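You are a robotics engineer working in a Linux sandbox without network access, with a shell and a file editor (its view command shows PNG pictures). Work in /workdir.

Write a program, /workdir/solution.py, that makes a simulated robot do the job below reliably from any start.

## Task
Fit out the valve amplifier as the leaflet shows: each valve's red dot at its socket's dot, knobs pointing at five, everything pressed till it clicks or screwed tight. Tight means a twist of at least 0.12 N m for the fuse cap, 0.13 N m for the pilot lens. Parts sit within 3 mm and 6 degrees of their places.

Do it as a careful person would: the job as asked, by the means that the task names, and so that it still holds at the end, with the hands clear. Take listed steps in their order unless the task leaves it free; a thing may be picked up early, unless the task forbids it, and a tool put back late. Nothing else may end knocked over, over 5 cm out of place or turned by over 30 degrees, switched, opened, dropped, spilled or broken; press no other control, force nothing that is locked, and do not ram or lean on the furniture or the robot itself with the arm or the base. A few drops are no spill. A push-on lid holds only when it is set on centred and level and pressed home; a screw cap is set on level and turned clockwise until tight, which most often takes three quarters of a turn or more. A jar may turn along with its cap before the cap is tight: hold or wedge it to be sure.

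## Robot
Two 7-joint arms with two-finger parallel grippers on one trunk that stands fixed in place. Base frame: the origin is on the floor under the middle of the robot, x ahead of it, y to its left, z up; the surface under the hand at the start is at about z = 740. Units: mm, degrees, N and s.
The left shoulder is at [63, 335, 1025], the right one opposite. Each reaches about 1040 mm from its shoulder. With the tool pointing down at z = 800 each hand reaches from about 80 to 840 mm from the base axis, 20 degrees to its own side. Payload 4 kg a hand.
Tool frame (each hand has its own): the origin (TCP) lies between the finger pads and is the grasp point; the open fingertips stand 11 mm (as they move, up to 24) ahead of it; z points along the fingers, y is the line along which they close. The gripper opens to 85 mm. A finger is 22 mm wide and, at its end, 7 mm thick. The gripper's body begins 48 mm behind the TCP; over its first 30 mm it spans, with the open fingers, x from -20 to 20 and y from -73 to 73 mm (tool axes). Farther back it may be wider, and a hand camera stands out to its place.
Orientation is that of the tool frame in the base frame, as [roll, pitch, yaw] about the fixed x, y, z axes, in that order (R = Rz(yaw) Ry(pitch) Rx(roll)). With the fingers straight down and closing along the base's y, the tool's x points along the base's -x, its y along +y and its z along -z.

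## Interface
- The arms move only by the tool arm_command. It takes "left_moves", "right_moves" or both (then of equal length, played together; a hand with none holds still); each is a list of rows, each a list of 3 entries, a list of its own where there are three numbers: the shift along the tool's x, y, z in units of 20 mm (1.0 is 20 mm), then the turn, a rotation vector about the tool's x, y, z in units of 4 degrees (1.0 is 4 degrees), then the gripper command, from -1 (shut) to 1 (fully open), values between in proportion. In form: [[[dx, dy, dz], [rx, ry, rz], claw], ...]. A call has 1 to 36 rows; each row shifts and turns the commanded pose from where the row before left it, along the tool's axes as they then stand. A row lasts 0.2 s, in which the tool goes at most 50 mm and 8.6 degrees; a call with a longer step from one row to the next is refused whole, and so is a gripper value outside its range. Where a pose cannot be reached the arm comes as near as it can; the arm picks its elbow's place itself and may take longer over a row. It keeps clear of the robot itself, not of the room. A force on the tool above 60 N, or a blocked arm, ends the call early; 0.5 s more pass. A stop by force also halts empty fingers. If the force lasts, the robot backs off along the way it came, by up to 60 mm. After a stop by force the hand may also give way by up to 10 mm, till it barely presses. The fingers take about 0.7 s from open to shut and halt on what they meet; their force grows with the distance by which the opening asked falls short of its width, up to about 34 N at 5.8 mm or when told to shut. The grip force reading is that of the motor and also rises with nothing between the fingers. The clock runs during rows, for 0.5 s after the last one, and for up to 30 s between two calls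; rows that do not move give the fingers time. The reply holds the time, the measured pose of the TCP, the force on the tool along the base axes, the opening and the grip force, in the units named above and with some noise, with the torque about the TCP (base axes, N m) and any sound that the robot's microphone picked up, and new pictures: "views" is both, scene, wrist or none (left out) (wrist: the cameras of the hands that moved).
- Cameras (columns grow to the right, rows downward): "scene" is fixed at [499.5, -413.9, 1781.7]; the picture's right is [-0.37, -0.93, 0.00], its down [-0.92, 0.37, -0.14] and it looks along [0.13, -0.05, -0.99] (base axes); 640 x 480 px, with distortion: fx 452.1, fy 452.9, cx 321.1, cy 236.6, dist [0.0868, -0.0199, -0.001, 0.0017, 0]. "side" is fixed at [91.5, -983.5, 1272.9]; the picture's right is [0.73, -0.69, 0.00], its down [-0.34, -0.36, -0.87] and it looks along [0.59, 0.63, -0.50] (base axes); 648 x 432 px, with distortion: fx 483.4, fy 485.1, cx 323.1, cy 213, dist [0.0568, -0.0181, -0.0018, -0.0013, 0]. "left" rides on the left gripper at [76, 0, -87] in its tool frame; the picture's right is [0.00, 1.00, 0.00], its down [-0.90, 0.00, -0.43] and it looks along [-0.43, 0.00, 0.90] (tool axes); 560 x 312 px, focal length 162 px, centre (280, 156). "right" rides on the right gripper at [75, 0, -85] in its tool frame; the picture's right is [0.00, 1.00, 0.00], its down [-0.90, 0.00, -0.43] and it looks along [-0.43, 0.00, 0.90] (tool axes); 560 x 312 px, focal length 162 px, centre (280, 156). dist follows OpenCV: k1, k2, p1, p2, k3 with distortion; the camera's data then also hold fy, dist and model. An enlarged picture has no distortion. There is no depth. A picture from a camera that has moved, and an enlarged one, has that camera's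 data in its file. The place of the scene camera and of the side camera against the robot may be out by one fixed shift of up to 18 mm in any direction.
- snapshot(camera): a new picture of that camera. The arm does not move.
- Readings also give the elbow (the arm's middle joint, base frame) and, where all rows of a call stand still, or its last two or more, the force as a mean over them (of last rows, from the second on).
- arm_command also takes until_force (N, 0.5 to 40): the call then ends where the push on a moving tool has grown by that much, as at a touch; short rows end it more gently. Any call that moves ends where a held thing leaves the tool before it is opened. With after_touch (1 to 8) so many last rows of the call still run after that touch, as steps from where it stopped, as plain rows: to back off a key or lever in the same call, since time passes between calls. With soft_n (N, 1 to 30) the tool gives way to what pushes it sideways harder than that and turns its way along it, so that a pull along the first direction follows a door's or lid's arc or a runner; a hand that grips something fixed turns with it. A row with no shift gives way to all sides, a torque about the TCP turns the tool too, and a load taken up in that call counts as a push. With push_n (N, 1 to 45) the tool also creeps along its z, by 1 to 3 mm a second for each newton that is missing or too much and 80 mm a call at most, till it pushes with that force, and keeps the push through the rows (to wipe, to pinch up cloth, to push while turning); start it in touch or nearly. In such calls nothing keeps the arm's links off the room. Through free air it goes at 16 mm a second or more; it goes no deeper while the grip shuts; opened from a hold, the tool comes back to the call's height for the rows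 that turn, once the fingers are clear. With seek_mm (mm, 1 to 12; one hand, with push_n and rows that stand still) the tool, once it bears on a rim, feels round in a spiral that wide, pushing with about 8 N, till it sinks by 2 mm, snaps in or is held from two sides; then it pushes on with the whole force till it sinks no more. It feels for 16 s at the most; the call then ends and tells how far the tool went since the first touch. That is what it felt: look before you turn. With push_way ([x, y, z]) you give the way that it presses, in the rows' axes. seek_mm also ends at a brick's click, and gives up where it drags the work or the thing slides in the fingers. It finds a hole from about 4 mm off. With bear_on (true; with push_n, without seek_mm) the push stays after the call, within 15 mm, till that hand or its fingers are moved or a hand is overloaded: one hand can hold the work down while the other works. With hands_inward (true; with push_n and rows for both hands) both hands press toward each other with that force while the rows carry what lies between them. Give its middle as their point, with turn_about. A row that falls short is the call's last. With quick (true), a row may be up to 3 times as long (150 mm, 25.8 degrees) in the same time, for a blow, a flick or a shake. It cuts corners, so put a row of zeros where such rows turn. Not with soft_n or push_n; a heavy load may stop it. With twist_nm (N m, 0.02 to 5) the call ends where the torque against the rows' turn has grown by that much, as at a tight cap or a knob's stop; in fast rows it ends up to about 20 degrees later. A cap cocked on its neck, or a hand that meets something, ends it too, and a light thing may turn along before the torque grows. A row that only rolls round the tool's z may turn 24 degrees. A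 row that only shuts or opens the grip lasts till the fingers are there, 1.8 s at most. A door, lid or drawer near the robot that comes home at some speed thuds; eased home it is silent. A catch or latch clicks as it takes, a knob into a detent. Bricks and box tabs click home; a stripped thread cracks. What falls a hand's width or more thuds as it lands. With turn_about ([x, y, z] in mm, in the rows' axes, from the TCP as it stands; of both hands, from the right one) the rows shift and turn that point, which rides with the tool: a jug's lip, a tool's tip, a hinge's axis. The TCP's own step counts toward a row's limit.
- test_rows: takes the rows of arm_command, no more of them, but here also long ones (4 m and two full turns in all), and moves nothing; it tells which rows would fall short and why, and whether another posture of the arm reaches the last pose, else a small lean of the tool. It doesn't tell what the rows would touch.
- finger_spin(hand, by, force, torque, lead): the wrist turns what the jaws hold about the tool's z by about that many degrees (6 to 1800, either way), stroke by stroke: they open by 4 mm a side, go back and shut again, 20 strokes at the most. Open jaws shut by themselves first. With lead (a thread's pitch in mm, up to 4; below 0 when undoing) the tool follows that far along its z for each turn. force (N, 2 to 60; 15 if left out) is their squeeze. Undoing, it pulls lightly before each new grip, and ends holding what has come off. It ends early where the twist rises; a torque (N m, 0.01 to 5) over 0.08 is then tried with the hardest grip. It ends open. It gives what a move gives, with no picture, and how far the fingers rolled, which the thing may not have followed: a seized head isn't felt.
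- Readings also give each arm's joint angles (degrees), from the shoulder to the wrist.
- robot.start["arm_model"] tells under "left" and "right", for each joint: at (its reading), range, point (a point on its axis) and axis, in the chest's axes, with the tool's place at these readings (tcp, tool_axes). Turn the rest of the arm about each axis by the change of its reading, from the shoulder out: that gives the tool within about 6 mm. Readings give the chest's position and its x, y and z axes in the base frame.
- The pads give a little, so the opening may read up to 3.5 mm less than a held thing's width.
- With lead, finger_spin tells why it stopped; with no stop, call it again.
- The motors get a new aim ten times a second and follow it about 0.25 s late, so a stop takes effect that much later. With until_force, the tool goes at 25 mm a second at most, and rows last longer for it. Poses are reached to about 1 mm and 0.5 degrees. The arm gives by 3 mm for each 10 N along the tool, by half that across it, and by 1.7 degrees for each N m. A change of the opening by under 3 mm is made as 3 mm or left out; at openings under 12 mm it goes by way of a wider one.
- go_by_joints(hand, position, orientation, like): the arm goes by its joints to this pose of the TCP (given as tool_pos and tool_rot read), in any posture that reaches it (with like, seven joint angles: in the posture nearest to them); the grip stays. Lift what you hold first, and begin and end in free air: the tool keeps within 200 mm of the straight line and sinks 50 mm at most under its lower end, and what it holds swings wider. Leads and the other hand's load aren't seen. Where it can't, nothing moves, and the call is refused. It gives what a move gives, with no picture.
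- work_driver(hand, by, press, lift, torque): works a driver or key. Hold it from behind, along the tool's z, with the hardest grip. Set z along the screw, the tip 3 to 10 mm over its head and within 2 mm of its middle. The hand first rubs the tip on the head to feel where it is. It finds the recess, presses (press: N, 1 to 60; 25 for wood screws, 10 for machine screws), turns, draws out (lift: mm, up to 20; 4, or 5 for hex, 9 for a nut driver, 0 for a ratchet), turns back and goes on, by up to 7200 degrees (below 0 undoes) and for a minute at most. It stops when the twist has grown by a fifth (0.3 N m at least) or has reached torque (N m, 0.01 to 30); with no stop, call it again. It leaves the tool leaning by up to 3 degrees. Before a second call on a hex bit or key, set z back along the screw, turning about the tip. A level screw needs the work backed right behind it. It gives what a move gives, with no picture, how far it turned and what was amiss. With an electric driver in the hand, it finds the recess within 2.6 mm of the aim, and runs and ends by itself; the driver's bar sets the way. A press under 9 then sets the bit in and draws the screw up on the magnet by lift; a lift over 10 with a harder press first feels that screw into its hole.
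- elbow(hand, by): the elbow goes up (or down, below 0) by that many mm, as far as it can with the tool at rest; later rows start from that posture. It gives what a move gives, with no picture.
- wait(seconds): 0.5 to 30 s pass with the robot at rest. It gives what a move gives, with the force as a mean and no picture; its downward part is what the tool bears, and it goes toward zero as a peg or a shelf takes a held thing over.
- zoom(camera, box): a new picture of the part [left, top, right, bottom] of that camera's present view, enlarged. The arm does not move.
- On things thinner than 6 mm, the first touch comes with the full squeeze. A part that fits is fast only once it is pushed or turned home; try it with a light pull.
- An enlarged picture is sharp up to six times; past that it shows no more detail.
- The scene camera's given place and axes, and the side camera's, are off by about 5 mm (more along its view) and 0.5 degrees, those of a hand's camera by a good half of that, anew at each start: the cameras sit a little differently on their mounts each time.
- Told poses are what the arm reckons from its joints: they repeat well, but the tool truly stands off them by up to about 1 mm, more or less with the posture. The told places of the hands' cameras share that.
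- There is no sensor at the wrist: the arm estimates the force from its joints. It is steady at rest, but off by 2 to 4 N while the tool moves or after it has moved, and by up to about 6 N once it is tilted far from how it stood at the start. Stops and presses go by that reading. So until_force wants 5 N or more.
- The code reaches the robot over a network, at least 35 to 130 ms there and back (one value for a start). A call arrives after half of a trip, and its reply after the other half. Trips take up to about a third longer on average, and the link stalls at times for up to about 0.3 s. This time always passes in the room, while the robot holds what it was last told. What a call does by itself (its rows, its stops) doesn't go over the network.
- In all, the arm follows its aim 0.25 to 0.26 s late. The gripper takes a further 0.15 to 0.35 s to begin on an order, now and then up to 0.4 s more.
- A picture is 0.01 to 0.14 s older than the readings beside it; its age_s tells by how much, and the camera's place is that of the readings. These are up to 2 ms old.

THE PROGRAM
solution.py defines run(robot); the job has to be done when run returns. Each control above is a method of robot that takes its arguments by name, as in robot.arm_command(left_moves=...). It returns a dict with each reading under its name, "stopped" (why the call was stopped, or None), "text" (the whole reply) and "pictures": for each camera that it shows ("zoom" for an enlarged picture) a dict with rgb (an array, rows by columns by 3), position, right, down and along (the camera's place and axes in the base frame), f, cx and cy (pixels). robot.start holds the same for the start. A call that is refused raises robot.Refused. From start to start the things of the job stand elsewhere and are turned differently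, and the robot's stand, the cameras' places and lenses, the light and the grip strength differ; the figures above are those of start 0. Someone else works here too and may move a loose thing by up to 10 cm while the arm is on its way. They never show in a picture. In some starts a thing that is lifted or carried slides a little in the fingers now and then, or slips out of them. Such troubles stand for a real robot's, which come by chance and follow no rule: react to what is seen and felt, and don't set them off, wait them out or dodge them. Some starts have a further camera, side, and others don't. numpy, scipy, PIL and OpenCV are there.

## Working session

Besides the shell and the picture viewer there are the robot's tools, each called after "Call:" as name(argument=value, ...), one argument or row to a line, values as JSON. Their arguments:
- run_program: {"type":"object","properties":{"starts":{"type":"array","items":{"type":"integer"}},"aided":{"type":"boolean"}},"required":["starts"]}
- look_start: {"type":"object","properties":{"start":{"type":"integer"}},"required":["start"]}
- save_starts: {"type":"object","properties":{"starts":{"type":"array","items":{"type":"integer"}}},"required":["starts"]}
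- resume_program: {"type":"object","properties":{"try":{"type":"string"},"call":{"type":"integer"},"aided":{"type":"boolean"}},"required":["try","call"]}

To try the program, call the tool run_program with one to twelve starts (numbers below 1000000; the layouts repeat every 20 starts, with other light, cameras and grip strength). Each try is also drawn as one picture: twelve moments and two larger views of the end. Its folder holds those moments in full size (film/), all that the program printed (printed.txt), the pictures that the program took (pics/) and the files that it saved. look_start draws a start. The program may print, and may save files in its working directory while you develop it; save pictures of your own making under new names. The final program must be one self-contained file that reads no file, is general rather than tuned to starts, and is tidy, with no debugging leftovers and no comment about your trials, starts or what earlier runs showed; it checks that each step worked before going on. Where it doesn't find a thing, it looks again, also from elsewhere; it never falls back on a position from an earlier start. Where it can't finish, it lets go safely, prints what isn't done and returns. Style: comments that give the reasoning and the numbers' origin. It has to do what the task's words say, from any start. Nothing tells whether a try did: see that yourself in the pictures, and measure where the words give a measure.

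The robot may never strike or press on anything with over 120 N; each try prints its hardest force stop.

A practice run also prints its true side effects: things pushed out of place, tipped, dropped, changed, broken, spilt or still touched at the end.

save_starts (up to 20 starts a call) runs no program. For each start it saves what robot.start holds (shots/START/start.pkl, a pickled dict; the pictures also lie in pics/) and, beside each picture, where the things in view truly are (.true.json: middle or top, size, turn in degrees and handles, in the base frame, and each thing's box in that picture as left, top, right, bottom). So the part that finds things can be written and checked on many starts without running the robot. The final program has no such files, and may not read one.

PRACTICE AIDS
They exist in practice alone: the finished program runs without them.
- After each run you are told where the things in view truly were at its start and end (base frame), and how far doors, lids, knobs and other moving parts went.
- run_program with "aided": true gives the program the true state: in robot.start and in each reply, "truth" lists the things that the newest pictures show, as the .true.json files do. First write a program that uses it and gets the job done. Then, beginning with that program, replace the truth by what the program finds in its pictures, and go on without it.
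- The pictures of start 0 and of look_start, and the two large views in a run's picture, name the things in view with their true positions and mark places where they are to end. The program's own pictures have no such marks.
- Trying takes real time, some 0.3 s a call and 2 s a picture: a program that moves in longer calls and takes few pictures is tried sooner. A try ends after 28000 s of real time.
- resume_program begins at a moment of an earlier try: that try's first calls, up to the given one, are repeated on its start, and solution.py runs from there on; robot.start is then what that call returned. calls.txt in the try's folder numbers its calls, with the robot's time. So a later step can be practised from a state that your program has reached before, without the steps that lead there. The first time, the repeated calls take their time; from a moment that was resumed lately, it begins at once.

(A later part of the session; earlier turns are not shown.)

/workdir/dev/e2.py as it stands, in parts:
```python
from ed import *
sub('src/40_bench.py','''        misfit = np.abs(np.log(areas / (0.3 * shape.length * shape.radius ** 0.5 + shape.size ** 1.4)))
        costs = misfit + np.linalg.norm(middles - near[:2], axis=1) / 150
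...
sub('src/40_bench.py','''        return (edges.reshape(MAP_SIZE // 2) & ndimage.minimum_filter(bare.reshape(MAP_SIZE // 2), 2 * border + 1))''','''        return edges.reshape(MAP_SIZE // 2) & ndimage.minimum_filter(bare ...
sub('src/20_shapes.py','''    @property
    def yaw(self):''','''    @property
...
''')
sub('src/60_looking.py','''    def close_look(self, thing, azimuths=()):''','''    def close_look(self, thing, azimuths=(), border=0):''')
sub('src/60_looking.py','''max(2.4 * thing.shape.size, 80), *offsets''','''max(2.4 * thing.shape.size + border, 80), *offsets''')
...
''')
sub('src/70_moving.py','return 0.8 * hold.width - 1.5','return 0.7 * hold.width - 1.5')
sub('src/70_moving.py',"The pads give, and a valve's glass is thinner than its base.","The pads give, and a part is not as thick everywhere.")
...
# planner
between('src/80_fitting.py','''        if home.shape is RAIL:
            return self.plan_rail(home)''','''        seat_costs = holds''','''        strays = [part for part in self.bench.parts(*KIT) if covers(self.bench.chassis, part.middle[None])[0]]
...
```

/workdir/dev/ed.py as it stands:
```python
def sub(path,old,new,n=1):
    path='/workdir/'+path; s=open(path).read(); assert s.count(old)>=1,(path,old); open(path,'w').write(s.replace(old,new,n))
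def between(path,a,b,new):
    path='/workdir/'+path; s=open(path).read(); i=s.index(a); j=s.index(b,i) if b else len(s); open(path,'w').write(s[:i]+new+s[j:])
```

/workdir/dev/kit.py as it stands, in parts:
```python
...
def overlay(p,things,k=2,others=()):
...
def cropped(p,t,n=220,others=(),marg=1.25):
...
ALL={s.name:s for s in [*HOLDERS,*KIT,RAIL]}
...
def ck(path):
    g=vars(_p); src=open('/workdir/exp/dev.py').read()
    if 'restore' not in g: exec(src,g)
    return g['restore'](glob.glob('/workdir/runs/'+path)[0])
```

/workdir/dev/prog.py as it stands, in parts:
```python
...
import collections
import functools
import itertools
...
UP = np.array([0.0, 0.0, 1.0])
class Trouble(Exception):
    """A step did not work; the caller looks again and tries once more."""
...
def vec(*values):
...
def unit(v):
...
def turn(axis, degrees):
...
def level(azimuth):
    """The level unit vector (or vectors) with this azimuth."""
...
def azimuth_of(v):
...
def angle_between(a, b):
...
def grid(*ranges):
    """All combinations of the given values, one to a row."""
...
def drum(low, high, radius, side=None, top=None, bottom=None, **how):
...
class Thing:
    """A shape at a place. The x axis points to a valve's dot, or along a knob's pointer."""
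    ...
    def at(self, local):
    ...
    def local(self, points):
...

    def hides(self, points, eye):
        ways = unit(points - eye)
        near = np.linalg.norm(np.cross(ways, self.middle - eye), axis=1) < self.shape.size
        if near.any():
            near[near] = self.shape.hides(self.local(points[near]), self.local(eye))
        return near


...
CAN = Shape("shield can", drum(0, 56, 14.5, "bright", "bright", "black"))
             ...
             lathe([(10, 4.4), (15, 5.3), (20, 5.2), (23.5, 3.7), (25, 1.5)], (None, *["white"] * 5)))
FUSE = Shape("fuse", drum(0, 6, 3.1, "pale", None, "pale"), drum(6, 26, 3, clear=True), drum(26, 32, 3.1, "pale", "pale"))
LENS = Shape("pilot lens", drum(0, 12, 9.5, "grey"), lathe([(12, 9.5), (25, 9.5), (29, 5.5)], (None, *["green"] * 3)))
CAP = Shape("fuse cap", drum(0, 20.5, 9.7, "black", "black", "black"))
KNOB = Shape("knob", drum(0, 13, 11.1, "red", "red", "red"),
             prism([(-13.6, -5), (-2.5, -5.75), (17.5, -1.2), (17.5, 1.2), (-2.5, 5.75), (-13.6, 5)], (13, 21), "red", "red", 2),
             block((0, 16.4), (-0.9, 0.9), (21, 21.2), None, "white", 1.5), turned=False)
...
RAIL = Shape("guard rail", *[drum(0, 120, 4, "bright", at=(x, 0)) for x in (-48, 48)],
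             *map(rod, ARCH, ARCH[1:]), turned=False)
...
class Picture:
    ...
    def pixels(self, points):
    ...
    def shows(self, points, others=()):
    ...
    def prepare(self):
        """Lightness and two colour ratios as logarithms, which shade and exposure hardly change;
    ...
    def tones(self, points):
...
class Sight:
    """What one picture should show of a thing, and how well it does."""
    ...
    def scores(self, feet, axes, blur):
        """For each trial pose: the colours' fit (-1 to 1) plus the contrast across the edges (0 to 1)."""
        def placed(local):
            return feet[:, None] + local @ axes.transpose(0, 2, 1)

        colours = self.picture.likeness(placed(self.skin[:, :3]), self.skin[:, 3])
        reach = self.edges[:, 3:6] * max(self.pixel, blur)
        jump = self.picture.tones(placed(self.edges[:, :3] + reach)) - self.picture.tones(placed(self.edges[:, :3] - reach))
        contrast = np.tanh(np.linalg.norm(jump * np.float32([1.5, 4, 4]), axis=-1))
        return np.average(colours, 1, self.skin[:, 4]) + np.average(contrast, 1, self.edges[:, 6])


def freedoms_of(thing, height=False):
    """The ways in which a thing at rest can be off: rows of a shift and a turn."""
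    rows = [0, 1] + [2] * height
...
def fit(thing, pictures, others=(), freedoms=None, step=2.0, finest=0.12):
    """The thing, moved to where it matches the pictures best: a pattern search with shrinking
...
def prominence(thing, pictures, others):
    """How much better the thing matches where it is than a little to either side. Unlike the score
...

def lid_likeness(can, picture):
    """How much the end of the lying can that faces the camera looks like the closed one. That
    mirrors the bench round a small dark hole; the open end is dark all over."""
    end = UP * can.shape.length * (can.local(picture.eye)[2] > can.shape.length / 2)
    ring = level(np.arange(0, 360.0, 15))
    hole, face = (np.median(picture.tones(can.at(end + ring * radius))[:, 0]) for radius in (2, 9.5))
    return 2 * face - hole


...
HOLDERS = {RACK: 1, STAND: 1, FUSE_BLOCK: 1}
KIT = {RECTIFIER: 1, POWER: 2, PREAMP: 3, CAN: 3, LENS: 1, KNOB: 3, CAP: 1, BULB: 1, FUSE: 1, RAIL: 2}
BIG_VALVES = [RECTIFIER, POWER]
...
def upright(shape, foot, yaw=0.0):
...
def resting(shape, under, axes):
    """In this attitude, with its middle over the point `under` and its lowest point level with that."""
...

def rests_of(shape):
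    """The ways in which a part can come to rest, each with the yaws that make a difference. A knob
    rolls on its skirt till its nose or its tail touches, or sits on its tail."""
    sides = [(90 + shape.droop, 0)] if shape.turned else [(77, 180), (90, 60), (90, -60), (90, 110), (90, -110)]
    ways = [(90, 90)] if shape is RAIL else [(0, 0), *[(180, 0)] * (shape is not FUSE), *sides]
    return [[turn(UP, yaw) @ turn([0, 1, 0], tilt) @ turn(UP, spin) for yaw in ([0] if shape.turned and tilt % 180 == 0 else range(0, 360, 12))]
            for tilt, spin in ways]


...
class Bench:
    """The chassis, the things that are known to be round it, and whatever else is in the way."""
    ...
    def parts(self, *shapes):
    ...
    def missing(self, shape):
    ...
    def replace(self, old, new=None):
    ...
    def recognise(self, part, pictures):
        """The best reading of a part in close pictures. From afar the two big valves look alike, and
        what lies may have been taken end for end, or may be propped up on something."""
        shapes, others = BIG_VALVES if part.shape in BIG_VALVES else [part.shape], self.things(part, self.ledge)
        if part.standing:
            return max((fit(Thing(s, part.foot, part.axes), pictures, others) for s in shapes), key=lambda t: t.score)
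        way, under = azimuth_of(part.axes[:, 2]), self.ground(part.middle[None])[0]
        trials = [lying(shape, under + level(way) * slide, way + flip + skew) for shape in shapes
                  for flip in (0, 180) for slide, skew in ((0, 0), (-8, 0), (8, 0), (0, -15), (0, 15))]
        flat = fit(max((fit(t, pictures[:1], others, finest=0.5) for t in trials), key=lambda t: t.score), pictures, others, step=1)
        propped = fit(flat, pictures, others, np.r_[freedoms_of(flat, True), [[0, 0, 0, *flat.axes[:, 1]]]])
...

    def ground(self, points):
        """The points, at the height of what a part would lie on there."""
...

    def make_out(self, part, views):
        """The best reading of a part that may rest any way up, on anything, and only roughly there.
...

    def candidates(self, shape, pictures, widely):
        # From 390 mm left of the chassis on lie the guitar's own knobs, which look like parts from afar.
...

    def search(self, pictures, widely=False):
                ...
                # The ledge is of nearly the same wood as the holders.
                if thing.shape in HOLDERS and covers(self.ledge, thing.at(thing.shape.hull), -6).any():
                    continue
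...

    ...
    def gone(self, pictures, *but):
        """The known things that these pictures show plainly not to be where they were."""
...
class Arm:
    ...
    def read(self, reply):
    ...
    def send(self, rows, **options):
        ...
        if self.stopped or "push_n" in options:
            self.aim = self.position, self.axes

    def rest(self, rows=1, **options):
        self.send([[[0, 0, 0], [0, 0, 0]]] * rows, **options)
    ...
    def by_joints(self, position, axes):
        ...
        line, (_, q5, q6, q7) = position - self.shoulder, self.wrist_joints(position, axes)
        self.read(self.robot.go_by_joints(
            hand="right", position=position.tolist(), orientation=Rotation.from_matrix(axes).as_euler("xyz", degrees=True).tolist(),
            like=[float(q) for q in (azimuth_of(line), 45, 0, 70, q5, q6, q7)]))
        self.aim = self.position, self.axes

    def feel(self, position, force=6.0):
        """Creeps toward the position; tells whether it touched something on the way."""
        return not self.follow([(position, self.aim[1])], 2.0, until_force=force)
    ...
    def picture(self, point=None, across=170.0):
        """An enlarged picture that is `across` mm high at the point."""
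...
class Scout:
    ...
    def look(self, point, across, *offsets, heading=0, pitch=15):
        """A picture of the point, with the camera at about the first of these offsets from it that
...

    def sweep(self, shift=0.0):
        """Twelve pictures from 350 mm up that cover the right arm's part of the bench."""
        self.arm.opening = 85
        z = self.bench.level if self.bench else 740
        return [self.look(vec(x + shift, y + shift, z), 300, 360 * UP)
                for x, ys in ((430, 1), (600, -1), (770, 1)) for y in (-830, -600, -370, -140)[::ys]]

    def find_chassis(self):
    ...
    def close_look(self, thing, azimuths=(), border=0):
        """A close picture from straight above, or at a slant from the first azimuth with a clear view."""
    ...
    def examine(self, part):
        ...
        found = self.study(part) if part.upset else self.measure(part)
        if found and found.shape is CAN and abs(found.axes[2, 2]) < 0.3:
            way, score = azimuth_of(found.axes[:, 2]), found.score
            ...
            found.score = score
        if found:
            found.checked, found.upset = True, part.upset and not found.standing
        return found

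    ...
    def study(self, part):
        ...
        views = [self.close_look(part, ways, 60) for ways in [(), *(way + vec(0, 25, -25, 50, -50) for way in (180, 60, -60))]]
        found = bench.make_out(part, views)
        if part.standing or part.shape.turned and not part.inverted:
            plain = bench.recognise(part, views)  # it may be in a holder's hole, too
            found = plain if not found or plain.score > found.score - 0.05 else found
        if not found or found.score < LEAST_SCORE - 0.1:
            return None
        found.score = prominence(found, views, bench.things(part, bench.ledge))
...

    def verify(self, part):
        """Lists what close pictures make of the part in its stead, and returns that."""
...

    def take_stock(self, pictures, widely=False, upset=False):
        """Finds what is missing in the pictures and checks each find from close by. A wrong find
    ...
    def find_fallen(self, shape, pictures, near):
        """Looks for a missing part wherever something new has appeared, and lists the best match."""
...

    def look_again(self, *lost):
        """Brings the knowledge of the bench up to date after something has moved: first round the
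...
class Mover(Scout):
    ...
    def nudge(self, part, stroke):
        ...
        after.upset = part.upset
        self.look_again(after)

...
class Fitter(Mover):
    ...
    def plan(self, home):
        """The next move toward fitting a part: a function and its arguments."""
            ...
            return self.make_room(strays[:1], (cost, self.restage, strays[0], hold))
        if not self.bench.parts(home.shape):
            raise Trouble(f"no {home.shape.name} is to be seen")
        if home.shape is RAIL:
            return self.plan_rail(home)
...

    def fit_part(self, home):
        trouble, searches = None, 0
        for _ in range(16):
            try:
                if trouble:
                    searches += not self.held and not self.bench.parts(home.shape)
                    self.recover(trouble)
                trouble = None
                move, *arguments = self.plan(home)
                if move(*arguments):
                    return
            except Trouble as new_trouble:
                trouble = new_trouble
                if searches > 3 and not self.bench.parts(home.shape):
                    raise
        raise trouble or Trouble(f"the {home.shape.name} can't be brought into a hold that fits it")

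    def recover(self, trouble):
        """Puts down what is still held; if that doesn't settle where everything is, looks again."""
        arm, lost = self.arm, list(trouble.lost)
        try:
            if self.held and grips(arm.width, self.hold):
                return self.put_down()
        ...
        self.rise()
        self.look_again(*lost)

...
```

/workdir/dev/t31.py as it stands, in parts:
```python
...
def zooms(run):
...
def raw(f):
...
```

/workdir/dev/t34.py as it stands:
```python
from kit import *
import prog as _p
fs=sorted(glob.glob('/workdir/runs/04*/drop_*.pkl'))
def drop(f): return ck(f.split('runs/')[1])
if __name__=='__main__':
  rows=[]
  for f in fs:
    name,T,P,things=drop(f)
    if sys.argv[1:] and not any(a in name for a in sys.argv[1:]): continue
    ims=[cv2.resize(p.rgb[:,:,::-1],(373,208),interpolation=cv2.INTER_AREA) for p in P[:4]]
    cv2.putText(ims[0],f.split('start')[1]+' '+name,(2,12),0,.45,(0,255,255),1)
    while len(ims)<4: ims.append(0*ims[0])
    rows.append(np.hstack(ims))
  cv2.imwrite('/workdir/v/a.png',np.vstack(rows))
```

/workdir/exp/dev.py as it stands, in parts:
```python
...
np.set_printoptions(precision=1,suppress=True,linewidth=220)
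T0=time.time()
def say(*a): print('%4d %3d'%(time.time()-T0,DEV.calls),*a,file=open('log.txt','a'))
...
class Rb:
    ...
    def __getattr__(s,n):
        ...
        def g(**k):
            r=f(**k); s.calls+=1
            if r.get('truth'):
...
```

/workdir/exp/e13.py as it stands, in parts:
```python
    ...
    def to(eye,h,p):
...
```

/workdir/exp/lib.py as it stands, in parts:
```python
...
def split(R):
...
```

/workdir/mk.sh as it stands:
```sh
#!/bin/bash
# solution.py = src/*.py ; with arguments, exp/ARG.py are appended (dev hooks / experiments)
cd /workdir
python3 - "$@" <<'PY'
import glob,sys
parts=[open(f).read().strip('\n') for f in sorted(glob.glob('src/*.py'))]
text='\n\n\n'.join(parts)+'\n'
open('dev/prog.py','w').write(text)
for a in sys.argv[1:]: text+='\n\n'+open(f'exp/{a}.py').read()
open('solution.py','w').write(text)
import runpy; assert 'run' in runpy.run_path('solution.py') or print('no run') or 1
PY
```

View /workdir/v/a.png

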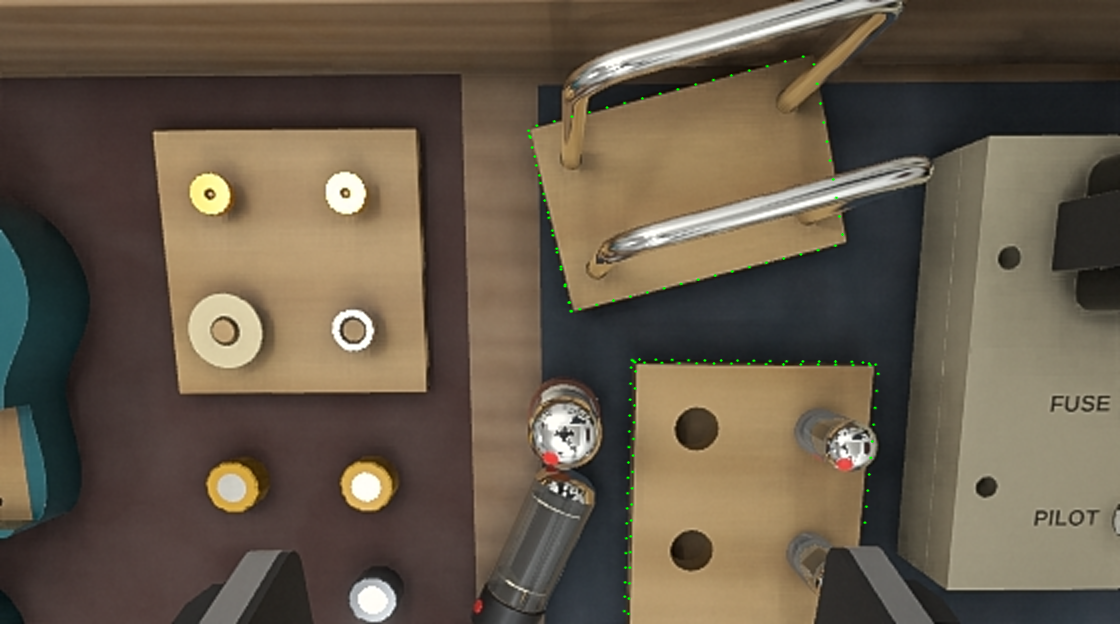

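```bash
cd /workdir/dev; cat > t41.py <<'E'
from t31 import *
def pics(run,a,b,cam):
    Z=zooms(run); return [Picture(raw(Z[k]),cam) for k in sorted(Z) if a<=k<=b]
def tile(ps,c,size,n=200):
    out=[]
    for p in ps:
        u=p.pixels(c); k=p.f/((c-p.eye)@p.axes[:,2])*size/n; M=np.array([[k,0,u[0]-k*n/2],[0,k,u[1]-k*n/2]])
        out.append(cv2.warpAffine(p.rgb,M,(n,n),flags=cv2.WARP_INVERSE_MAP|cv2.INTER_CUBIC)[:,:,::-1])
    return out
def save(ims,w=6):
    ims=list(ims)
    while len(ims)%w: ims.append(0*ims[0])
    cv2.imwrite('/workdir/v/a.png',np.vstack([np.hstack(ims[i:i+w]) for i in range(0,len(ims),w)]))
def cam_of(run): return ck(run+'/ck_*.pkl')
if __name__=='__main__':
    J=ck('041_start197/ck_160.pkl'); P=pics('041_start197',171,177,J.arm.camera); B=J.bench
    for s in BIG_VALVES:
        t=upright(s,vec(420,-570.5,B.level)); print(s.name,[round(fit(t,[p]).score,2) for p in P])
    ims=tile(P,vec(420,-570.5,790),130)
    ims+=tile(pics('041_start197',1315,1350,J.arm.camera)[-4:],vec(697,-476,797),70)
    J=cam_of('041_start192'); ims+=tile(pics('041_start192',543,563,J.arm.camera)[-4:],vec(445,-545,750),40)+tile(pics('041_start192',580,598,J.arm.camera)[-2:],vec(446,-544,750),40)
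    J=cam_of('041_start196'); ims+=tile(pics('041_start196',982,1003,J.arm.camera)[-4:],vec(446,-567,750),40)+tile(pics('041_start196',890,910,J.arm.camera)[-4:-2],vec(446,-569,750),40)
    save(ims)
E
python3 t41.py
```

```text
rectifier valve [np.float64(1.57), np.float64(0.56)]
power valve [np.float64(1.23), np.float64(0.77)]
```

View /workdir/v/a.png

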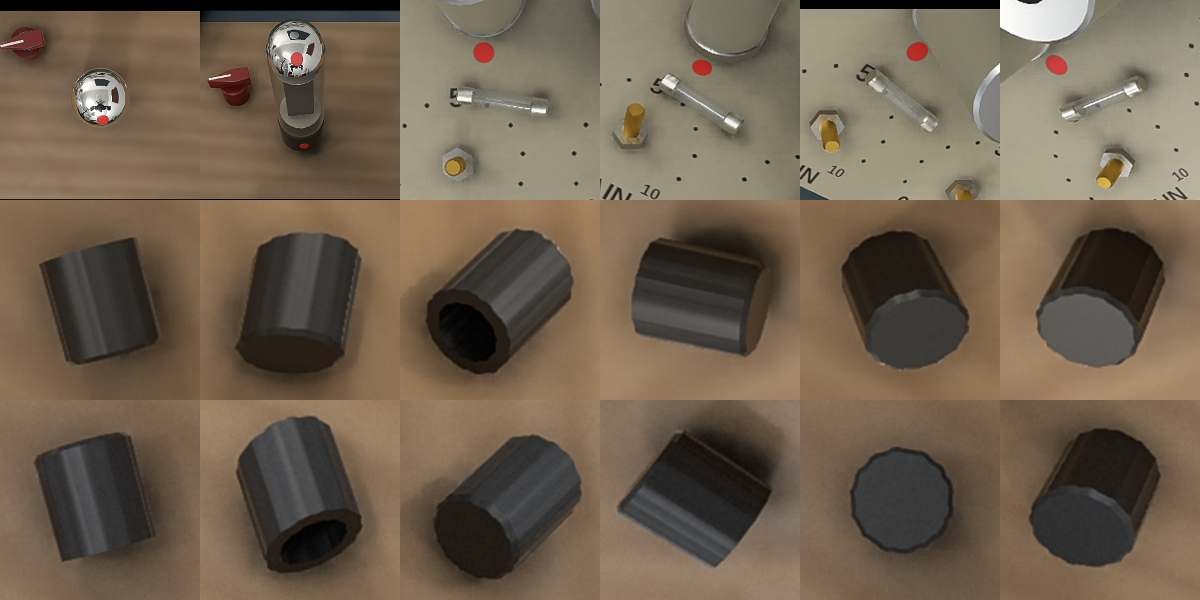

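```bash
cd /workdir/dev; cat > t42.py <<'E'
from t41 import *
H=np.concatenate([s.corners for s in KNOB.solids])
G=grid(np.arange(0,181,1.),np.arange(0,360,2.)); t,s=np.radians(G.T)
D=np.c_[np.sin(t)*np.cos(s),-np.sin(t)*np.sin(s),-np.cos(t)]
for cz in (8,10,12):
    h=((H-vec(0,0,cz))@D.T).max(0).reshape(181,-1); m=(h==ndimage.minimum_filter(h,(13,13),mode=('nearest','wrap')))
    print(cz,[(int(a),int(2*b),round(h[a,b],1)) for a,b in zip(*np.nonzero(m)) if 0<a<180 and b<=90])
J=cam_of('041_start196'); B=J.bench; B.loose=[t for t in B.loose if t.shape is not KNOB]; ims=[]
for a,b,c in ((1013,1023,(562,-446,750)),(1095,1105,(490,-530,750)),(1165,1175,(491,-525,751))):
    P=pics('041_start196',a,b,J.arm.camera)[-4:]; r=B.make_out(upright(KNOB,vec(*c)-10*UP),P); d=-r.axes[2]
    print('tilt %.0f spin %.0f s %.2f'%(angle_between(r.axes[:,2],UP),-azimuth_of(d),r.score),r.middle); ims+=[cropped(p,r,150) for p in P]
save(ims,8)
E
python3 t42.py
```

```text
8 [(79, 180, np.float64(12.4)), (90, 62, np.float64(11.0)), (90, 64, np.float64(11.0)), (90, 80, np.float64(11.0)), (90, 82, np.float64(11.0)), (90, 100, np.float64(11.0)), (90, 116, np.float64(11.0)), (90, 118, np.float64(11.0)), (126, 78, np.float64(11.9))]
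10 [(79, 180, np.float64(12.8)), (90, 62, np.float64(11.0)), (90, 64, np.float64(11.0)), (90, 80, np.float64(11.0)), (90, 82, np.float64(11.0)), (90, 100, np.float64(11.0)), (90, 116, np.float64(11.0)), (90, 118, np.float64(11.0)), (126, 78, np.float64(10.7))]
12 [(79, 180, np.float64(13.2)), (90, 62, np.float64(11.0)), (90, 64, np.float64(11.0)), (90, 80, np.float64(11.0)), (90, 82, np.float64(11.0)), (90, 100, np.float64(11.0)), (90, 116, np.float64(11.0)), (90, 118, np.float64(11.0)), (127, 78, np.float64(9.5))]
tilt 93 spin 109 s 1.16 [ 562.  -444.5  745.3]
tilt 127 spin -75 s 1.46 [ 490.  -530.7  749.8]
tilt 90 spin -120 s 1.38 [ 491.8 -524.3  750.3]
```

View /workdir/v/a.png

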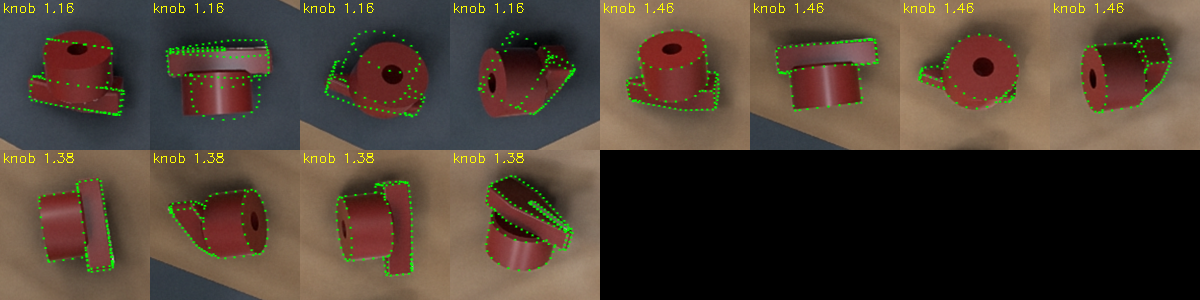

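```bash
cd /workdir/dev; cat > e3.py <<'E'
from ed import *
sub('src/20_shapes.py','''    def hides(self, points, eye):
        ways = unit(points - eye)''','''    def contains(self, points):
        return any((self.local(points) @ s.planes[:, :3].T < s.planes[:, 3]).all(1).any() for s in self.shape.solids)

    def hides(self, points, eye):
        ways = unit(points - eye)''')
between('src/40_bench.py','''def rests_of(shape):''','''    return [[turn(UP, yaw)''','''def rests_of(shape):
    """The ways in which a part can come to rest, each with the yaws that make a difference. A knob's
    are the faces of its convex hull. The fuse and the cap have the same outline either way up."""
    sides = [(90 + shape.droop, 0)] if shape.turned else [(79, 180), *itertools.product([90], (62, -62, 117, -117)), (126, 78), (126, -78)]
    ways = [(90, 90)] if shape is RAIL else [(0, 0), *[(180, 0)] * (shape not in (FUSE, CAP)), *sides]
''')
sub('src/40_bench.py','''        if part.standing:
            return max((fit(Thing(s, part.foot, part.axes), pictures, others) for s in shapes), key=lambda t: t.score)
''','''        shapes = [s for s in shapes if s is part.shape or KIT[s] > sum(t.shape is s for t in self.fitted)]
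        if part.standing:
            readings = [fit(Thing(s, part.foot, part.axes), pictures, others) for s in shapes]
            # Only a view from the side shows a valve's height and its base.
            return max(readings, key=lambda t: Sight(t, pictures[-1], others).score(t) + 0.1 * (t.shape is part.shape))
''')
sub('src/30_pictures.py','''        return np.average(colours, 1, self.skin[:, 4]) + np.average(contrast, 1, self.edges[:, 6])
''','''        return np.average(colours, 1, self.skin[:, 4]) + np.average(contrast, 1, self.edges[:, 6])

    def score(self, thing):
        return self.scores(thing.foot[None], thing.axes[None], 0)[0] if self.share else -1.0
''')
between('src/30_pictures.py','def lid_likeness',None,'''def top_likeness(part, picture):
    """How much the end of a can or the cap that faces the camera speaks for the top being the closed
    one. The can's lid mirrors the bench round a small dark hole, and its open end is dark all over;
    the cap's hollow is three times as dark as its rim."""
    top = part.local(picture.eye)[2] > part.shape.length / 2
    ring = level(np.arange(0, 360.0, 15))
    middle, rim = (np.median(picture.tones(part.at(UP * part.shape.length * top + ring * radius))[:, 0]) for radius in (2, 8.5 + (part.shape is CAN)))
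    return (2 * rim - middle if part.shape is CAN else middle - rim + 0.45) * (1 if top else -1)
''')
between('src/40_bench.py','''    def make_out(self''','''    def candidates(''','''    def merit(self, reading, views, others):
        """The score, but less where little of the part is in sight, or where it would be sunk in something."""
        core = reading.middle + 0.6 * (reading.at(reading.shape.hull[::9]) - reading.middle) + 2 * UP
        sunk = core[:, 2].min() < self.level or any(t.contains(core) for t in others if t.shape not in HOLDERS)
        return reading.score - 0.6 * np.mean([1 - Sight(reading, view, others).share for view in views]) - sunk

    def make_out(self, part, views):
        """The best reading of a part that may rest any way up, on anything, and only roughly there.
        The first view, from above, sifts the places and attitudes; all views then decide."""
        shape, others, found = part.shape, self.things(part, self.ledge), []
        merit = functools.partial(self.merit, views=views, others=others)
        spots = self.ground(part.middle[:2] + grid(*[np.linspace(-1, 1, 17) * (14 + 0.4 * shape.size)] * 2))
        spots = spots[views[0].shows(spots + UP * min(shape.radius, 10), others)]
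        for attitudes in rests_of(shape) if len(spots) else []:
            trials = []
            for axes in attitudes:
                sight = Sight(resting(shape, np.median(spots, 0), axes), views[0], [])
                feet = spots + resting(shape, 0 * UP, axes).foot
                scores = sight.scores(feet, axes[None], min(2, shape.radius / 3)) if sight.share else [-1]
                trials.append((np.max(scores), Thing(shape, feet[np.argmax(scores)], axes)))
            for _, trial in sorted(trials, key=lambda t: -t[0])[:2 + 4 * shape.turned]:
                found.append(fit(trial, views, others, freedoms_of(trial, True), min(4, shape.radius / 2), 1))
        if found:
            best = max(found, key=merit)
            flat = fit(resting(shape, self.ground(best.middle[None])[0], best.axes), views, others, step=1)
            free = fit(best, views, others, np.r_[np.eye(6)[:3], np.c_[np.zeros((3, 3)), best.axes.T][:3 - shape.turned]], finest=0.25)
            found = [(merit(flat), flat), (merit(free) - 0.12, free)]
        if part.standing or shape.turned and not part.inverted:
            plain = self.recognise(part, views)  # it may be in a holder's hole, too
            found.append((merit(plain) + 0.05, plain))
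        value, best = max(found, key=lambda f: f[0], default=(0, None))
        return best if value > 0.3 else None

''')
sub('src/40_bench.py','thing.shape.hull), -6).any()','thing.shape.hull), -18).any()')
sub('src/25_parts.py','''drum(0, 6, 3.1, "pale", None, "pale"), drum(6, 26, 3, clear=True), drum(26, 32, 3.1, "pale", "pale"))''','''drum(0, 6, 3.1, "pale", None, "pale"), drum(6, 26, 3, clear=True), drum(26, 32, 3.1, "pale", "pale"))''')
between('src/60_looking.py','''        if found and found.shape is CAN and abs(''','''        if found:
            found.checked''','''        lies = found and abs(found.axes[2, 2]) < 0.5
        if found and (found.shape is CAN and lies or found.shape is CAP and (lies or part.upset)):
            ways = azimuth_of(found.axes[:, 2]) + vec(0, 180)[:, None] if lies else [vec(180, 120, -120, 60, -60)]
            if sum(top_likeness(found, self.close_look(found, way)) for way in ways) < 0:
                found.foot, found.axes = found.top, found.axes * [1, -1, -1]
''')
between('src/60_looking.py','''        found = bench.make_out(part, views)''','''    def verify(''','''        found = bench.make_out(part, views)
        if found:
            found.score = prominence(found, views, bench.things(part, bench.ledge))
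        return found if found and found.score > 0.25 else None

''')
sub('src/60_looking.py','''        return [self.look(vec(x + shift, y + shift, z), 300, 360 * UP)
                for x, ys in ((430, 1), (600, -1), (770, 1)) for y in (-830, -600, -370, -140)[::ys]]
''','''        return self.overviews([vec(x + shift, y + shift, z) for x, ys in ((430, 1), (600, -1), (770, 1)) for y in (-830, -600, -370, -140)[::ys]])
''')
between('src/60_looking.py','''    def sweep(self''','''        z = self.bench.level''','''    def overviews(self, points):
        """Pictures of the bench from 360 mm above those of the points that the arm can get to."""
        self.arm.opening, pictures = 85, []
        for point in points:
            with contextlib.suppress(Trouble):
                pictures.append(self.look(point, 300, 360 * UP))
        return pictures

    def sweep(self, shift=0.0):
        """Twelve pictures that cover the right arm's part of the bench."""
''')
sub('src/00_head.py','import functools','import contextlib\nimport functools')
between('src/60_looking.py','''    def look_again(self''',None,'''    def look_again(self, lost, wanted=()):
        """Brings the knowledge of the bench up to date, till the lost things and all parts of the
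        wanted shapes are found: first round the lost things, then everywhere, then from other places."""
        bench, upset = self.bench, any(thing.upset for thing in lost)
        unknown = {shape: bench.missing(shape) - sum(t.shape is shape and t not in bench.loose for t in lost) for shape in KIT}
        unknown.update(dict.fromkeys(wanted, 0))
        for shift, widely in ((None, False), (0, False), (-60, True)):
            pictures = self.overviews([bench.ground(t.middle[None])[0] for t in lost]) + (self.sweep(shift) if shift is not None else [])
            for thing in [*lost, *bench.gone(pictures)]:
                bench.replace(thing)
            if pictures:
                self.take_stock(pictures, widely, upset or widely)
                for shape in KIT if upset or shift is not None else []:
                    for _ in range(bench.missing(shape) - unknown[shape]):
                        self.find_fallen(shape, pictures, lost[0].middle if lost else bench.chassis.foot)
                if all(bench.missing(shape) <= unknown[shape] for shape in KIT):
                    return
''')
sub('src/70_moving.py','self.look_again(after)','self.look_again([after])')
between('src/80_fitting.py','''    def fit_part(self, home):''','''    def recover(''','''    def fit_part(self, home):
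        """Makes move after move till the part is home. A hitch is put right before the next move; two
        whole searches that find no such part end the attempt."""
        trouble, searches = None, 0
        for _ in range(16):
            try:
                if trouble:
                    self.recover(trouble)
                trouble = None
                while not self.bench.parts(home.shape) and searches < 2:
                    searches += 1
                    self.look_again([], [home.shape])
                if not self.bench.parts(home.shape):
                    break
                move, *arguments = self.plan(home)
                if move(*arguments):
                    return
            except Trouble as new_trouble:
                trouble = new_trouble
        raise trouble or Trouble(f"no {home.shape.name} could be {'fitted' if self.bench.parts(home.shape) else 'found'}")

''')
sub('src/80_fitting.py','''        if not self.bench.parts(home.shape):
            raise Trouble(f"no {home.shape.name} is to be seen")
''','')
sub('src/80_fitting.py','''        self.look_again(*lost)''','''        # With nothing lost, the plan has failed for what is known of the parts in the way: it is measured anew.
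        self.look_again(lost or [t for t in self.bench.parts(*KIT) if t.upset])''')
between('src/50_arm.py','''        self.read(self.robot.go_by_joints(''','''        self.aim = self.position, self.axes

    def feel''','''        try:
            self.read(self.robot.go_by_joints(
                hand="right", position=position.tolist(), orientation=Rotation.from_matrix(axes).as_euler("xyz", degrees=True).tolist(),
                like=[float(q) for q in (azimuth_of(line), 45, 0, 70, q5, q6, q7)]))
        except self.robot.Refused as refusal:
            raise Trouble(str(refusal)) from refusal
''')
sub('exp/dev.py','''            r=f(**k); s.calls+=1''','''            if time.time()-T0>LIMIT: raise TimeoutError
            r=f(**k); s.calls+=1''')
sub('exp/dev.py','T0=time.time()','T0=time.time(); LIMIT=2700')
E
python3 e3.py; cd ..; ./mk.sh dev job; cd dev; cat > t43.py <<'E'
from t41 import *
from t34 import fs,drop
import prog
if 'glint' in sys.argv: prog.FUSE.solids[0].colours=('pale','glint',None); prog.FUSE.solids[2].colours=(None,'glint','pale')
def mk(things):
    B=Bench(things[0]); B.loose=things[2:]; return B
cases=[]
for f in fs:
    name,T,P,things=drop(f)
    if len(P)>=4 and (name=='fuse' or 'all' in sys.argv): cases.append((ALL[name],vec(*T[0]['centre']),T[0]['tilt'],P[1:],mk(things)))
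J=ck('041_start197/ck_1277.pkl'); cases.append((FUSE,vec(697,-476,797),90,pics('041_start197',1315,1350,J.arm.camera)[-4:],J.bench))
if 'all' in sys.argv:
    J=cam_of('041_start196'); B=J.bench; B.loose=[t for t in B.loose if t.shape is not KNOB]
    cases.append((KNOB,vec(562,-445,750),126,pics('041_start196',1013,1023,J.arm.camera)[-4:],B))
rng=np.random.default_rng(0); ims=[]
for sh,c,tilt,P,B in cases:
  for k in range(1 if 'all' in sys.argv else 3):
    t0=time.time(); g=upright(sh,B.ground((c+vec(*rng.uniform(-10,10,2),0))[None])[0]); r=B.make_out(g,P)
    if r: print(sh.name,c,tilt,'| err',(r.middle-c).round(1),'tilt %.0f s %.2f m %.2f prom %.2f  %.0fs'%(angle_between(r.axes[:,2],UP),r.score,B.merit(r,P,B.things()),prominence(r,P,B.things()),time.time()-t0)); ims.append(cropped(P[2],r,150))
    else: print(sh.name,c,None)
save(ims,8)
E
python3 t43.py > /tmp/a.txt 2>&1 & python3 t43.py glint > /tmp/b.txt 2>&1; wait; cat /tmp/a.txt; echo; cat /tmp/b.txt
```

```text
fuse [ 630. -630.  743.] None
fuse [ 630. -630.  743.] None
fuse [ 630. -630.  743.] 90 | err [17.3 31.3 50.7] tilt 89 s 1.08 m 0.86 prom 0.39  2s
fuse [ 589. -633.  743.] 90 | err [-0.4 -0.1  0.3] tilt 90 s 1.20 m 1.20 prom 1.67  2s
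fuse [ 589. -633.  743.] 90 | err [-0.4 -0.2  0.3] tilt 90 s 1.20 m 1.20 prom 1.67  2s
fuse [ 589. -633.  743.] 90 | err [-0.5 -0.2  0.3] tilt 90 s 1.20 m 1.20 prom 1.66  2s
fuse [ 692. -479.  810.] 0 | err [16.5 13.3 -2.3] tilt 35 s 1.08 m 1.08 prom 0.18  2s
fuse [ 692. -479.  810.] 0 | err [17.5 14.8 -1.1] tilt 27 s 1.09 m 1.09 prom 0.17  2s
fuse [ 692. -479.  810.] 0 | err [ 5.3  1.  -0.6] tilt 0 s 0.97 m 0.97 prom 0.19  2s
fuse [ 697. -476.  797.] 90 | err [ 1.4  3.5 12.5] tilt 0 s 1.07 m 1.07 prom 0.06  2s
fuse [ 697. -476.  797.] 90 | err [ -2.6 -13.9  12.5] tilt 0 s 1.08 m 1.08 prom 0.14  2s
fuse [ 697. -476.  797.] 90 | err [ 1.4  3.6 12.5] tilt 0 s 1.07 m 1.07 prom 0.06  2s

fuse [ 630. -630.  743.] 90 | err [-0.2  0.3 -0.2] tilt 90 s 0.91 m 0.91 prom 1.22  2s
fuse [ 630. -630.  743.] 90 | err [-0.2  0.2 -0.2] tilt 90 s 0.91 m 0.91 prom 1.22  2s
fuse [ 630. -630.  743.] 90 | err [-0.1  0.3 -0.2] tilt 90 s 0.91 m 0.91 prom 1.22  2s
fuse [ 589. -633.  743.] 90 | err [-0.3 -0.1  0.3] tilt 90 s 0.84 m 0.83 prom 1.30  2s
fuse [ 589. -633.  743.] 90 | err [-0.4 -0.1  0.3] tilt 90 s 0.86 m 0.86 prom 1.29  2s
fuse [ 589. -633.  743.] 90 | err [-0.3 -0.1  0.3] tilt 90 s 0.84 m 0.83 prom 1.30  2s
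fuse [ 692. -479.  810.] None
fuse [ 692. -479.  810.] None
fuse [ 692. -479.  810.] None
fuse [ 697. -476.  797.] None
fuse [ 697. -476.  797.] None
fuse [ 697. -476.  797.] None
```

```bash
cd /workdir/dev; python3 - <<'E'
from ed import *
sub('dev/t43.py',"if 'glint' in sys.argv: prog.FUSE.solids[0].colours=('pale','glint',None); prog.FUSE.solids[2].colours=(None,'glint','pale')","""V=sys.argv[1]
if V!='-': prog.FUSE.solids[0].colours=(V.split(',')[1],V.split(',')[0],None); prog.FUSE.solids[2].colours=(None,V.split(',')[0],V.split(',')[1])""")
sub('dev/t43.py',"1 if 'all' in sys.argv else 3","1 if 'all' in sys.argv else 2")
E
for v in bright,bright bright,pale; do echo $v; python3 t43.py $v; done; cat > t44.py <<'E'
from t41 import *
from t34 import fs,drop
J=ck('041_start197/ck_1277.pkl'); C=[(vec(697,-476,797),pics('041_start197',1315,1350,J.arm.camera)[-4:])]
for f in fs:
    name,T,P,things=drop(f)
    if name=='fuse' and len(P)>3: C.append((vec(*T[0]['centre']),P[1:]))
ims=[]
for c,P in (C[0],C[1],C[3]):
    ims+=tile(P[:2],c,50,150)
    for p in P[:2]:
        p.prepare(); h=len(p.rgb); q=Picture.__new__(Picture); q.__dict__=dict(p.__dict__)
        q.rgb=np.uint8(127*(1+np.dstack([p.layers[k*h:(k+1)*h] for k in (2,11,3)]))); ims+=tile([q],c,50,150)
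save(ims,8)
E
python3 t44.py
```

```text
bright,bright
fuse [ 630. -630.  743.] 90 | err [-0.4  0.4 -0.2] tilt 90 s 0.54 m 0.54 prom 1.14  2s
fuse [ 630. -630.  743.] 90 | err [-0.3  0.3 -0.2] tilt 90 s 0.54 m 0.54 prom 1.14  2s
fuse [ 589. -633.  743.] 90 | err [-0.4 -0.1  0.3] tilt 90 s 0.83 m 0.83 prom 1.35  2s
fuse [ 589. -633.  743.] 90 | err [-0.4 -0.1  0.3] tilt 90 s 0.83 m 0.83 prom 1.35  2s
fuse [ 692. -479.  810.] None
fuse [ 692. -479.  810.] None
fuse [ 697. -476.  797.] 90 | err [-0.4 -0.7 -0.4] tilt 90 s 0.69 m 0.69 prom 1.37  2s
fuse [ 697. -476.  797.] 90 | err [-0.4 -0.7 -0.4] tilt 90 s 0.69 m 0.69 prom 1.37  2s
bright,pale
fuse [ 630. -630.  743.] 90 | err [-0.4  0.4 -0.2] tilt 90 s 0.55 m 0.55 prom 1.14  2s
fuse [ 630. -630.  743.] 90 | err [-0.3  0.3 -0.2] tilt 90 s 0.55 m 0.55 prom 1.13  2s
fuse [ 589. -633.  743.] 90 | err [-0.4 -0.1  0.3] tilt 90 s 0.83 m 0.83 prom 1.35  2s
fuse [ 589. -633.  743.] 90 | err [-0.4 -0.1  0.3] tilt 90 s 0.83 m 0.83 prom 1.35  2s
fuse [ 692. -479.  810.] 0 | err [-0.3  5.5 -0.6] tilt 0 s 0.53 m 0.53 prom 0.28  3s
fuse [ 692. -479.  810.] 0 | err [-0.4  0.3  4.6] tilt 1 s 0.79 m 0.79 prom 0.67  2s
fuse [ 697. -476.  797.] 90 | err [-0.4 -0.7 -0.4] tilt 90 s 0.71 m 0.71 prom 1.37  2s
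fuse [ 697. -476.  797.] 90 | err [-0.2  4.  12.5] tilt 0 s 0.67 m 0.67 prom 0.14  2s
```

View /workdir/v/a.png

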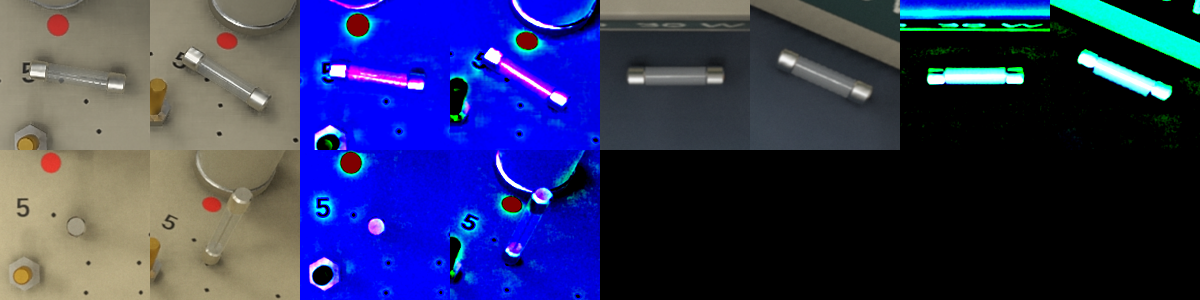

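```bash
cd /workdir/dev; cat > e4.py <<'E'
from ed import *
sub('src/25_parts.py','''drum(0, 6, 3.1, "pale", None, "pale"), drum(6, 26, 3, clear=True), drum(26, 32, 3.1, "pale", "pale"))''','''drum(0, 6, 3.1, "bright", None, "pale"), drum(6, 26, 3, clear=True), drum(26, 32, 3.1, "bright", "pale"))''')
sub('src/40_bench.py','''        """The score, but less where little of the part is in sight, or where it would be sunk in something."""''','''        """Score and prominence, but less where little of the part is in sight, or where it would be sunk in something."""''')
sub('src/40_bench.py','''        return reading.score - 0.6 * np.mean([1 - Sight(reading, view, others).share for view in views]) - sunk''','''        hidden = np.mean([1 - Sight(reading, view, others).share for view in views])
        return reading.score + prominence(reading, views, others) - hidden - 2 * sunk''')
sub('src/40_bench.py','(merit(free) - 0.12, free)','(merit(free) - 0.25, free)')
sub('src/40_bench.py','(merit(plain) + 0.05, plain)','(merit(plain) + 0.1, plain)')
sub('src/40_bench.py','return best if value > 0.3 else None','return best if value > 0.7 else None')
E
python3 e4.py; cd ..; ./mk.sh dev job; cd dev; python3 t43.py - all
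```

```text
preamp valve [ 742. -349.  804.] 91 | err [-1.2  0.1  0.1] tilt 91 s 0.76 m 1.33 prom 0.56  6s
preamp valve [ 581. -394.  750.] None
shield can [ 619. -320.  754.] 90 | err [-1.  -0.1  0.2] tilt 90 s 1.08 m 1.66 prom 0.60  3s
fuse [ 630. -630.  743.] 90 | err [-0.4  0.4 -0.2] tilt 90 s 0.55 m 1.70 prom 1.14  3s
power valve [ 597. -527.  756.] None
power valve [ 447. -225.  756.] 92 | err [-0.9 -0.9  0.7] tilt 92 s 0.96 m 1.55 prom 0.59  5s
preamp valve [ 634. -342.  768.] 0 | err [-0.1  0.  -0.3] tilt 0 s 0.86 m 1.42 prom 0.58  4s
preamp valve [ 463. -565.  750.] 91 | err [-1.1 -0.1  0.7] tilt 91 s 0.82 m 1.58 prom 0.75  4s
preamp valve [ 701. -387.  822.] 0 | err [-0.2  0.1 -0.4] tilt 0 s 0.50 m 0.94 prom 0.43  5s
preamp valve [ 484. -392.  765.] 179 | err [ 0.2 -0.4 -7.1] tilt 178 s 0.51 m 1.07 prom 0.56  4s
shield can [ 412. -649.  754.] 90 | err [-1.   0.6 -1. ] tilt 90 s 1.26 m 1.93 prom 0.67  2s
fuse [ 589. -633.  743.] None
knob [ 513. -718.  750.] 0 | err [ 2.3 -0.3 -0.2] tilt 2 s 1.54 m 2.65 prom 1.10  10s
knob [ 437. -492.  755.] 77 | err [ 1.5  0.3 -4.2] tilt 180 s 0.85 m 1.38 prom 0.54  9s
power valve [ 467. -443.  756.] 92 | err [-1.  -0.   0.8] tilt 92 s 0.92 m 1.46 prom 0.55  5s
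shield can [ 448. -712.  754.] 90 | err [ 0.2 -0.8  0.4] tilt 90 s 0.95 m 1.41 prom 0.46  2s
pilot bulb [ 523. -617.  752.] 0 | err [-0.  -0.7  0.4] tilt 0 s 1.26 m 2.77 prom 1.51  3s
fuse [ 692. -479.  810.] 0 | err [-0.5  0.3  4.6] tilt 1 s 0.79 m 1.46 prom 0.67  2s
fuse [ 697. -476.  797.] 90 | err [-0.4 -0.8 -0.4] tilt 90 s 0.71 m 2.08 prom 1.37  2s
knob [ 562. -445.  750.] None
```

```bash
cd /workdir/dev; cat > t45.py <<'E'
import sys; sys.argv+=['-','all']
src=open('t43.py').read().split('rng=np.random')[0]; exec(src)
_m=Bench.merit
def merit(s,r,views,others):
    v=_m(s,r,views,others); core=r.middle+0.6*(r.at(r.shape.hull[::9])-r.middle)+2*UP
    L.append((v,'%s t%.0f s%.2f m%.2f %s'%((r.middle-c).round(),angle_between(r.axes[:,2],UP),r.score,v,[(t.shape.name,(t.middle-c).round()) for t in others if t.shape not in HOLDERS and t.contains(core)]))); return v
Bench.merit=merit; ims=[]
for i in (1,4,11,13,19):
    sh,c,tilt,P,B=cases[i]; L=[]; r=B.make_out(upright(sh,B.ground((c+vec(3,3,0))[None])[0]),P); print(sh.name,c)
    for v,l in sorted(L)[::-1][:3]+[x for x in L if '[(' in x[1]][:2]: print('   ',l)
    ims.append(cv2.resize(overlay(P[0],[t for t in B.loose if np.linalg.norm(t.middle-c)<90],1),(400,223)))
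save(ims,3)
E
python3 t45.py
```

```text
preamp valve [ 581. -394.  750.]
    [ 1. -1. 18.] t0 s-0.10 m0.06 []
    [ 0. -0.  1.] t91 s1.16 m-0.56 [('shield can', array([-4., 42.,  4.])), ('fuse cap', array([ -4., -22.,  -0.]))]
    [ 0. -0.  1.] t91 s1.13 m-0.59 [('shield can', array([-4., 42.,  4.])), ('fuse cap', array([ -4., -22.,  -0.]))]
    [1. 6. 3.] t180 s0.45 m-1.47 [('shield can', array([-4., 42.,  4.]))]
    [-0. -0.  1.] t91 s1.13 m-0.59 [('shield can', array([-4., 42.,  4.])), ('fuse cap', array([ -4., -22.,  -0.]))]
power valve [ 597. -527.  756.]
    [-36. -24.  24.] t180 s0.11 m0.23 []
    [ 3. 45. 18.] t0 s0.40 m0.20 []
    [-37. -23.  34.] t180 s-0.10 m-0.02 []
    [-1. -1. -0.] t92 s1.02 m-0.76 [('shield can', array([-6., 19., -2.]))]
    [-1. -1. -0.] t92 s0.99 m-0.79 [('shield can', array([-6., 19., -2.]))]
fuse [ 589. -633.  743.]
    [-0. -0. -0.] t90 s0.88 m2.28 []
    [-0. -0. -0.] t90 s0.92 m2.25 []
    [-0. -0. -0.] t90 s0.92 m2.25 []
    [10. -2. -0.] t90 s0.81 m-0.58 [('knob', array([19., -1.,  8.]))]
    [10. -2. -0.] t90 s0.81 m-0.58 [('knob', array([19., -1.,  8.]))]
knob [ 437. -492.  755.]
    [-1. -0. -2.] t77 s1.31 m2.31 []
    [-1.  0. -2.] t79 s1.35 m2.23 []
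    [-1. -0. -2.] t79 s1.24 m2.18 []
knob [ 562. -445.  750.]
    [ 0. -1. -1.] t126 s1.72 m0.55 [('fuse cap', array([10.,  6.,  1.]))]
    [ 0. -1. -1.] t126 s1.70 m0.53 [('fuse cap', array([10.,  6.,  1.]))]
    [ 0. -1. -0.] t127 s1.65 m0.53 [('fuse cap', array([10.,  6.,  1.]))]
    [ 0. -3.  1.] t0 s0.84 m-1.00 [('fuse cap', array([10.,  6.,  1.]))]
    [ 0. -2. -0.] t0 s0.84 m-1.06 [('fuse cap', array([10.,  6.,  1.]))]
```

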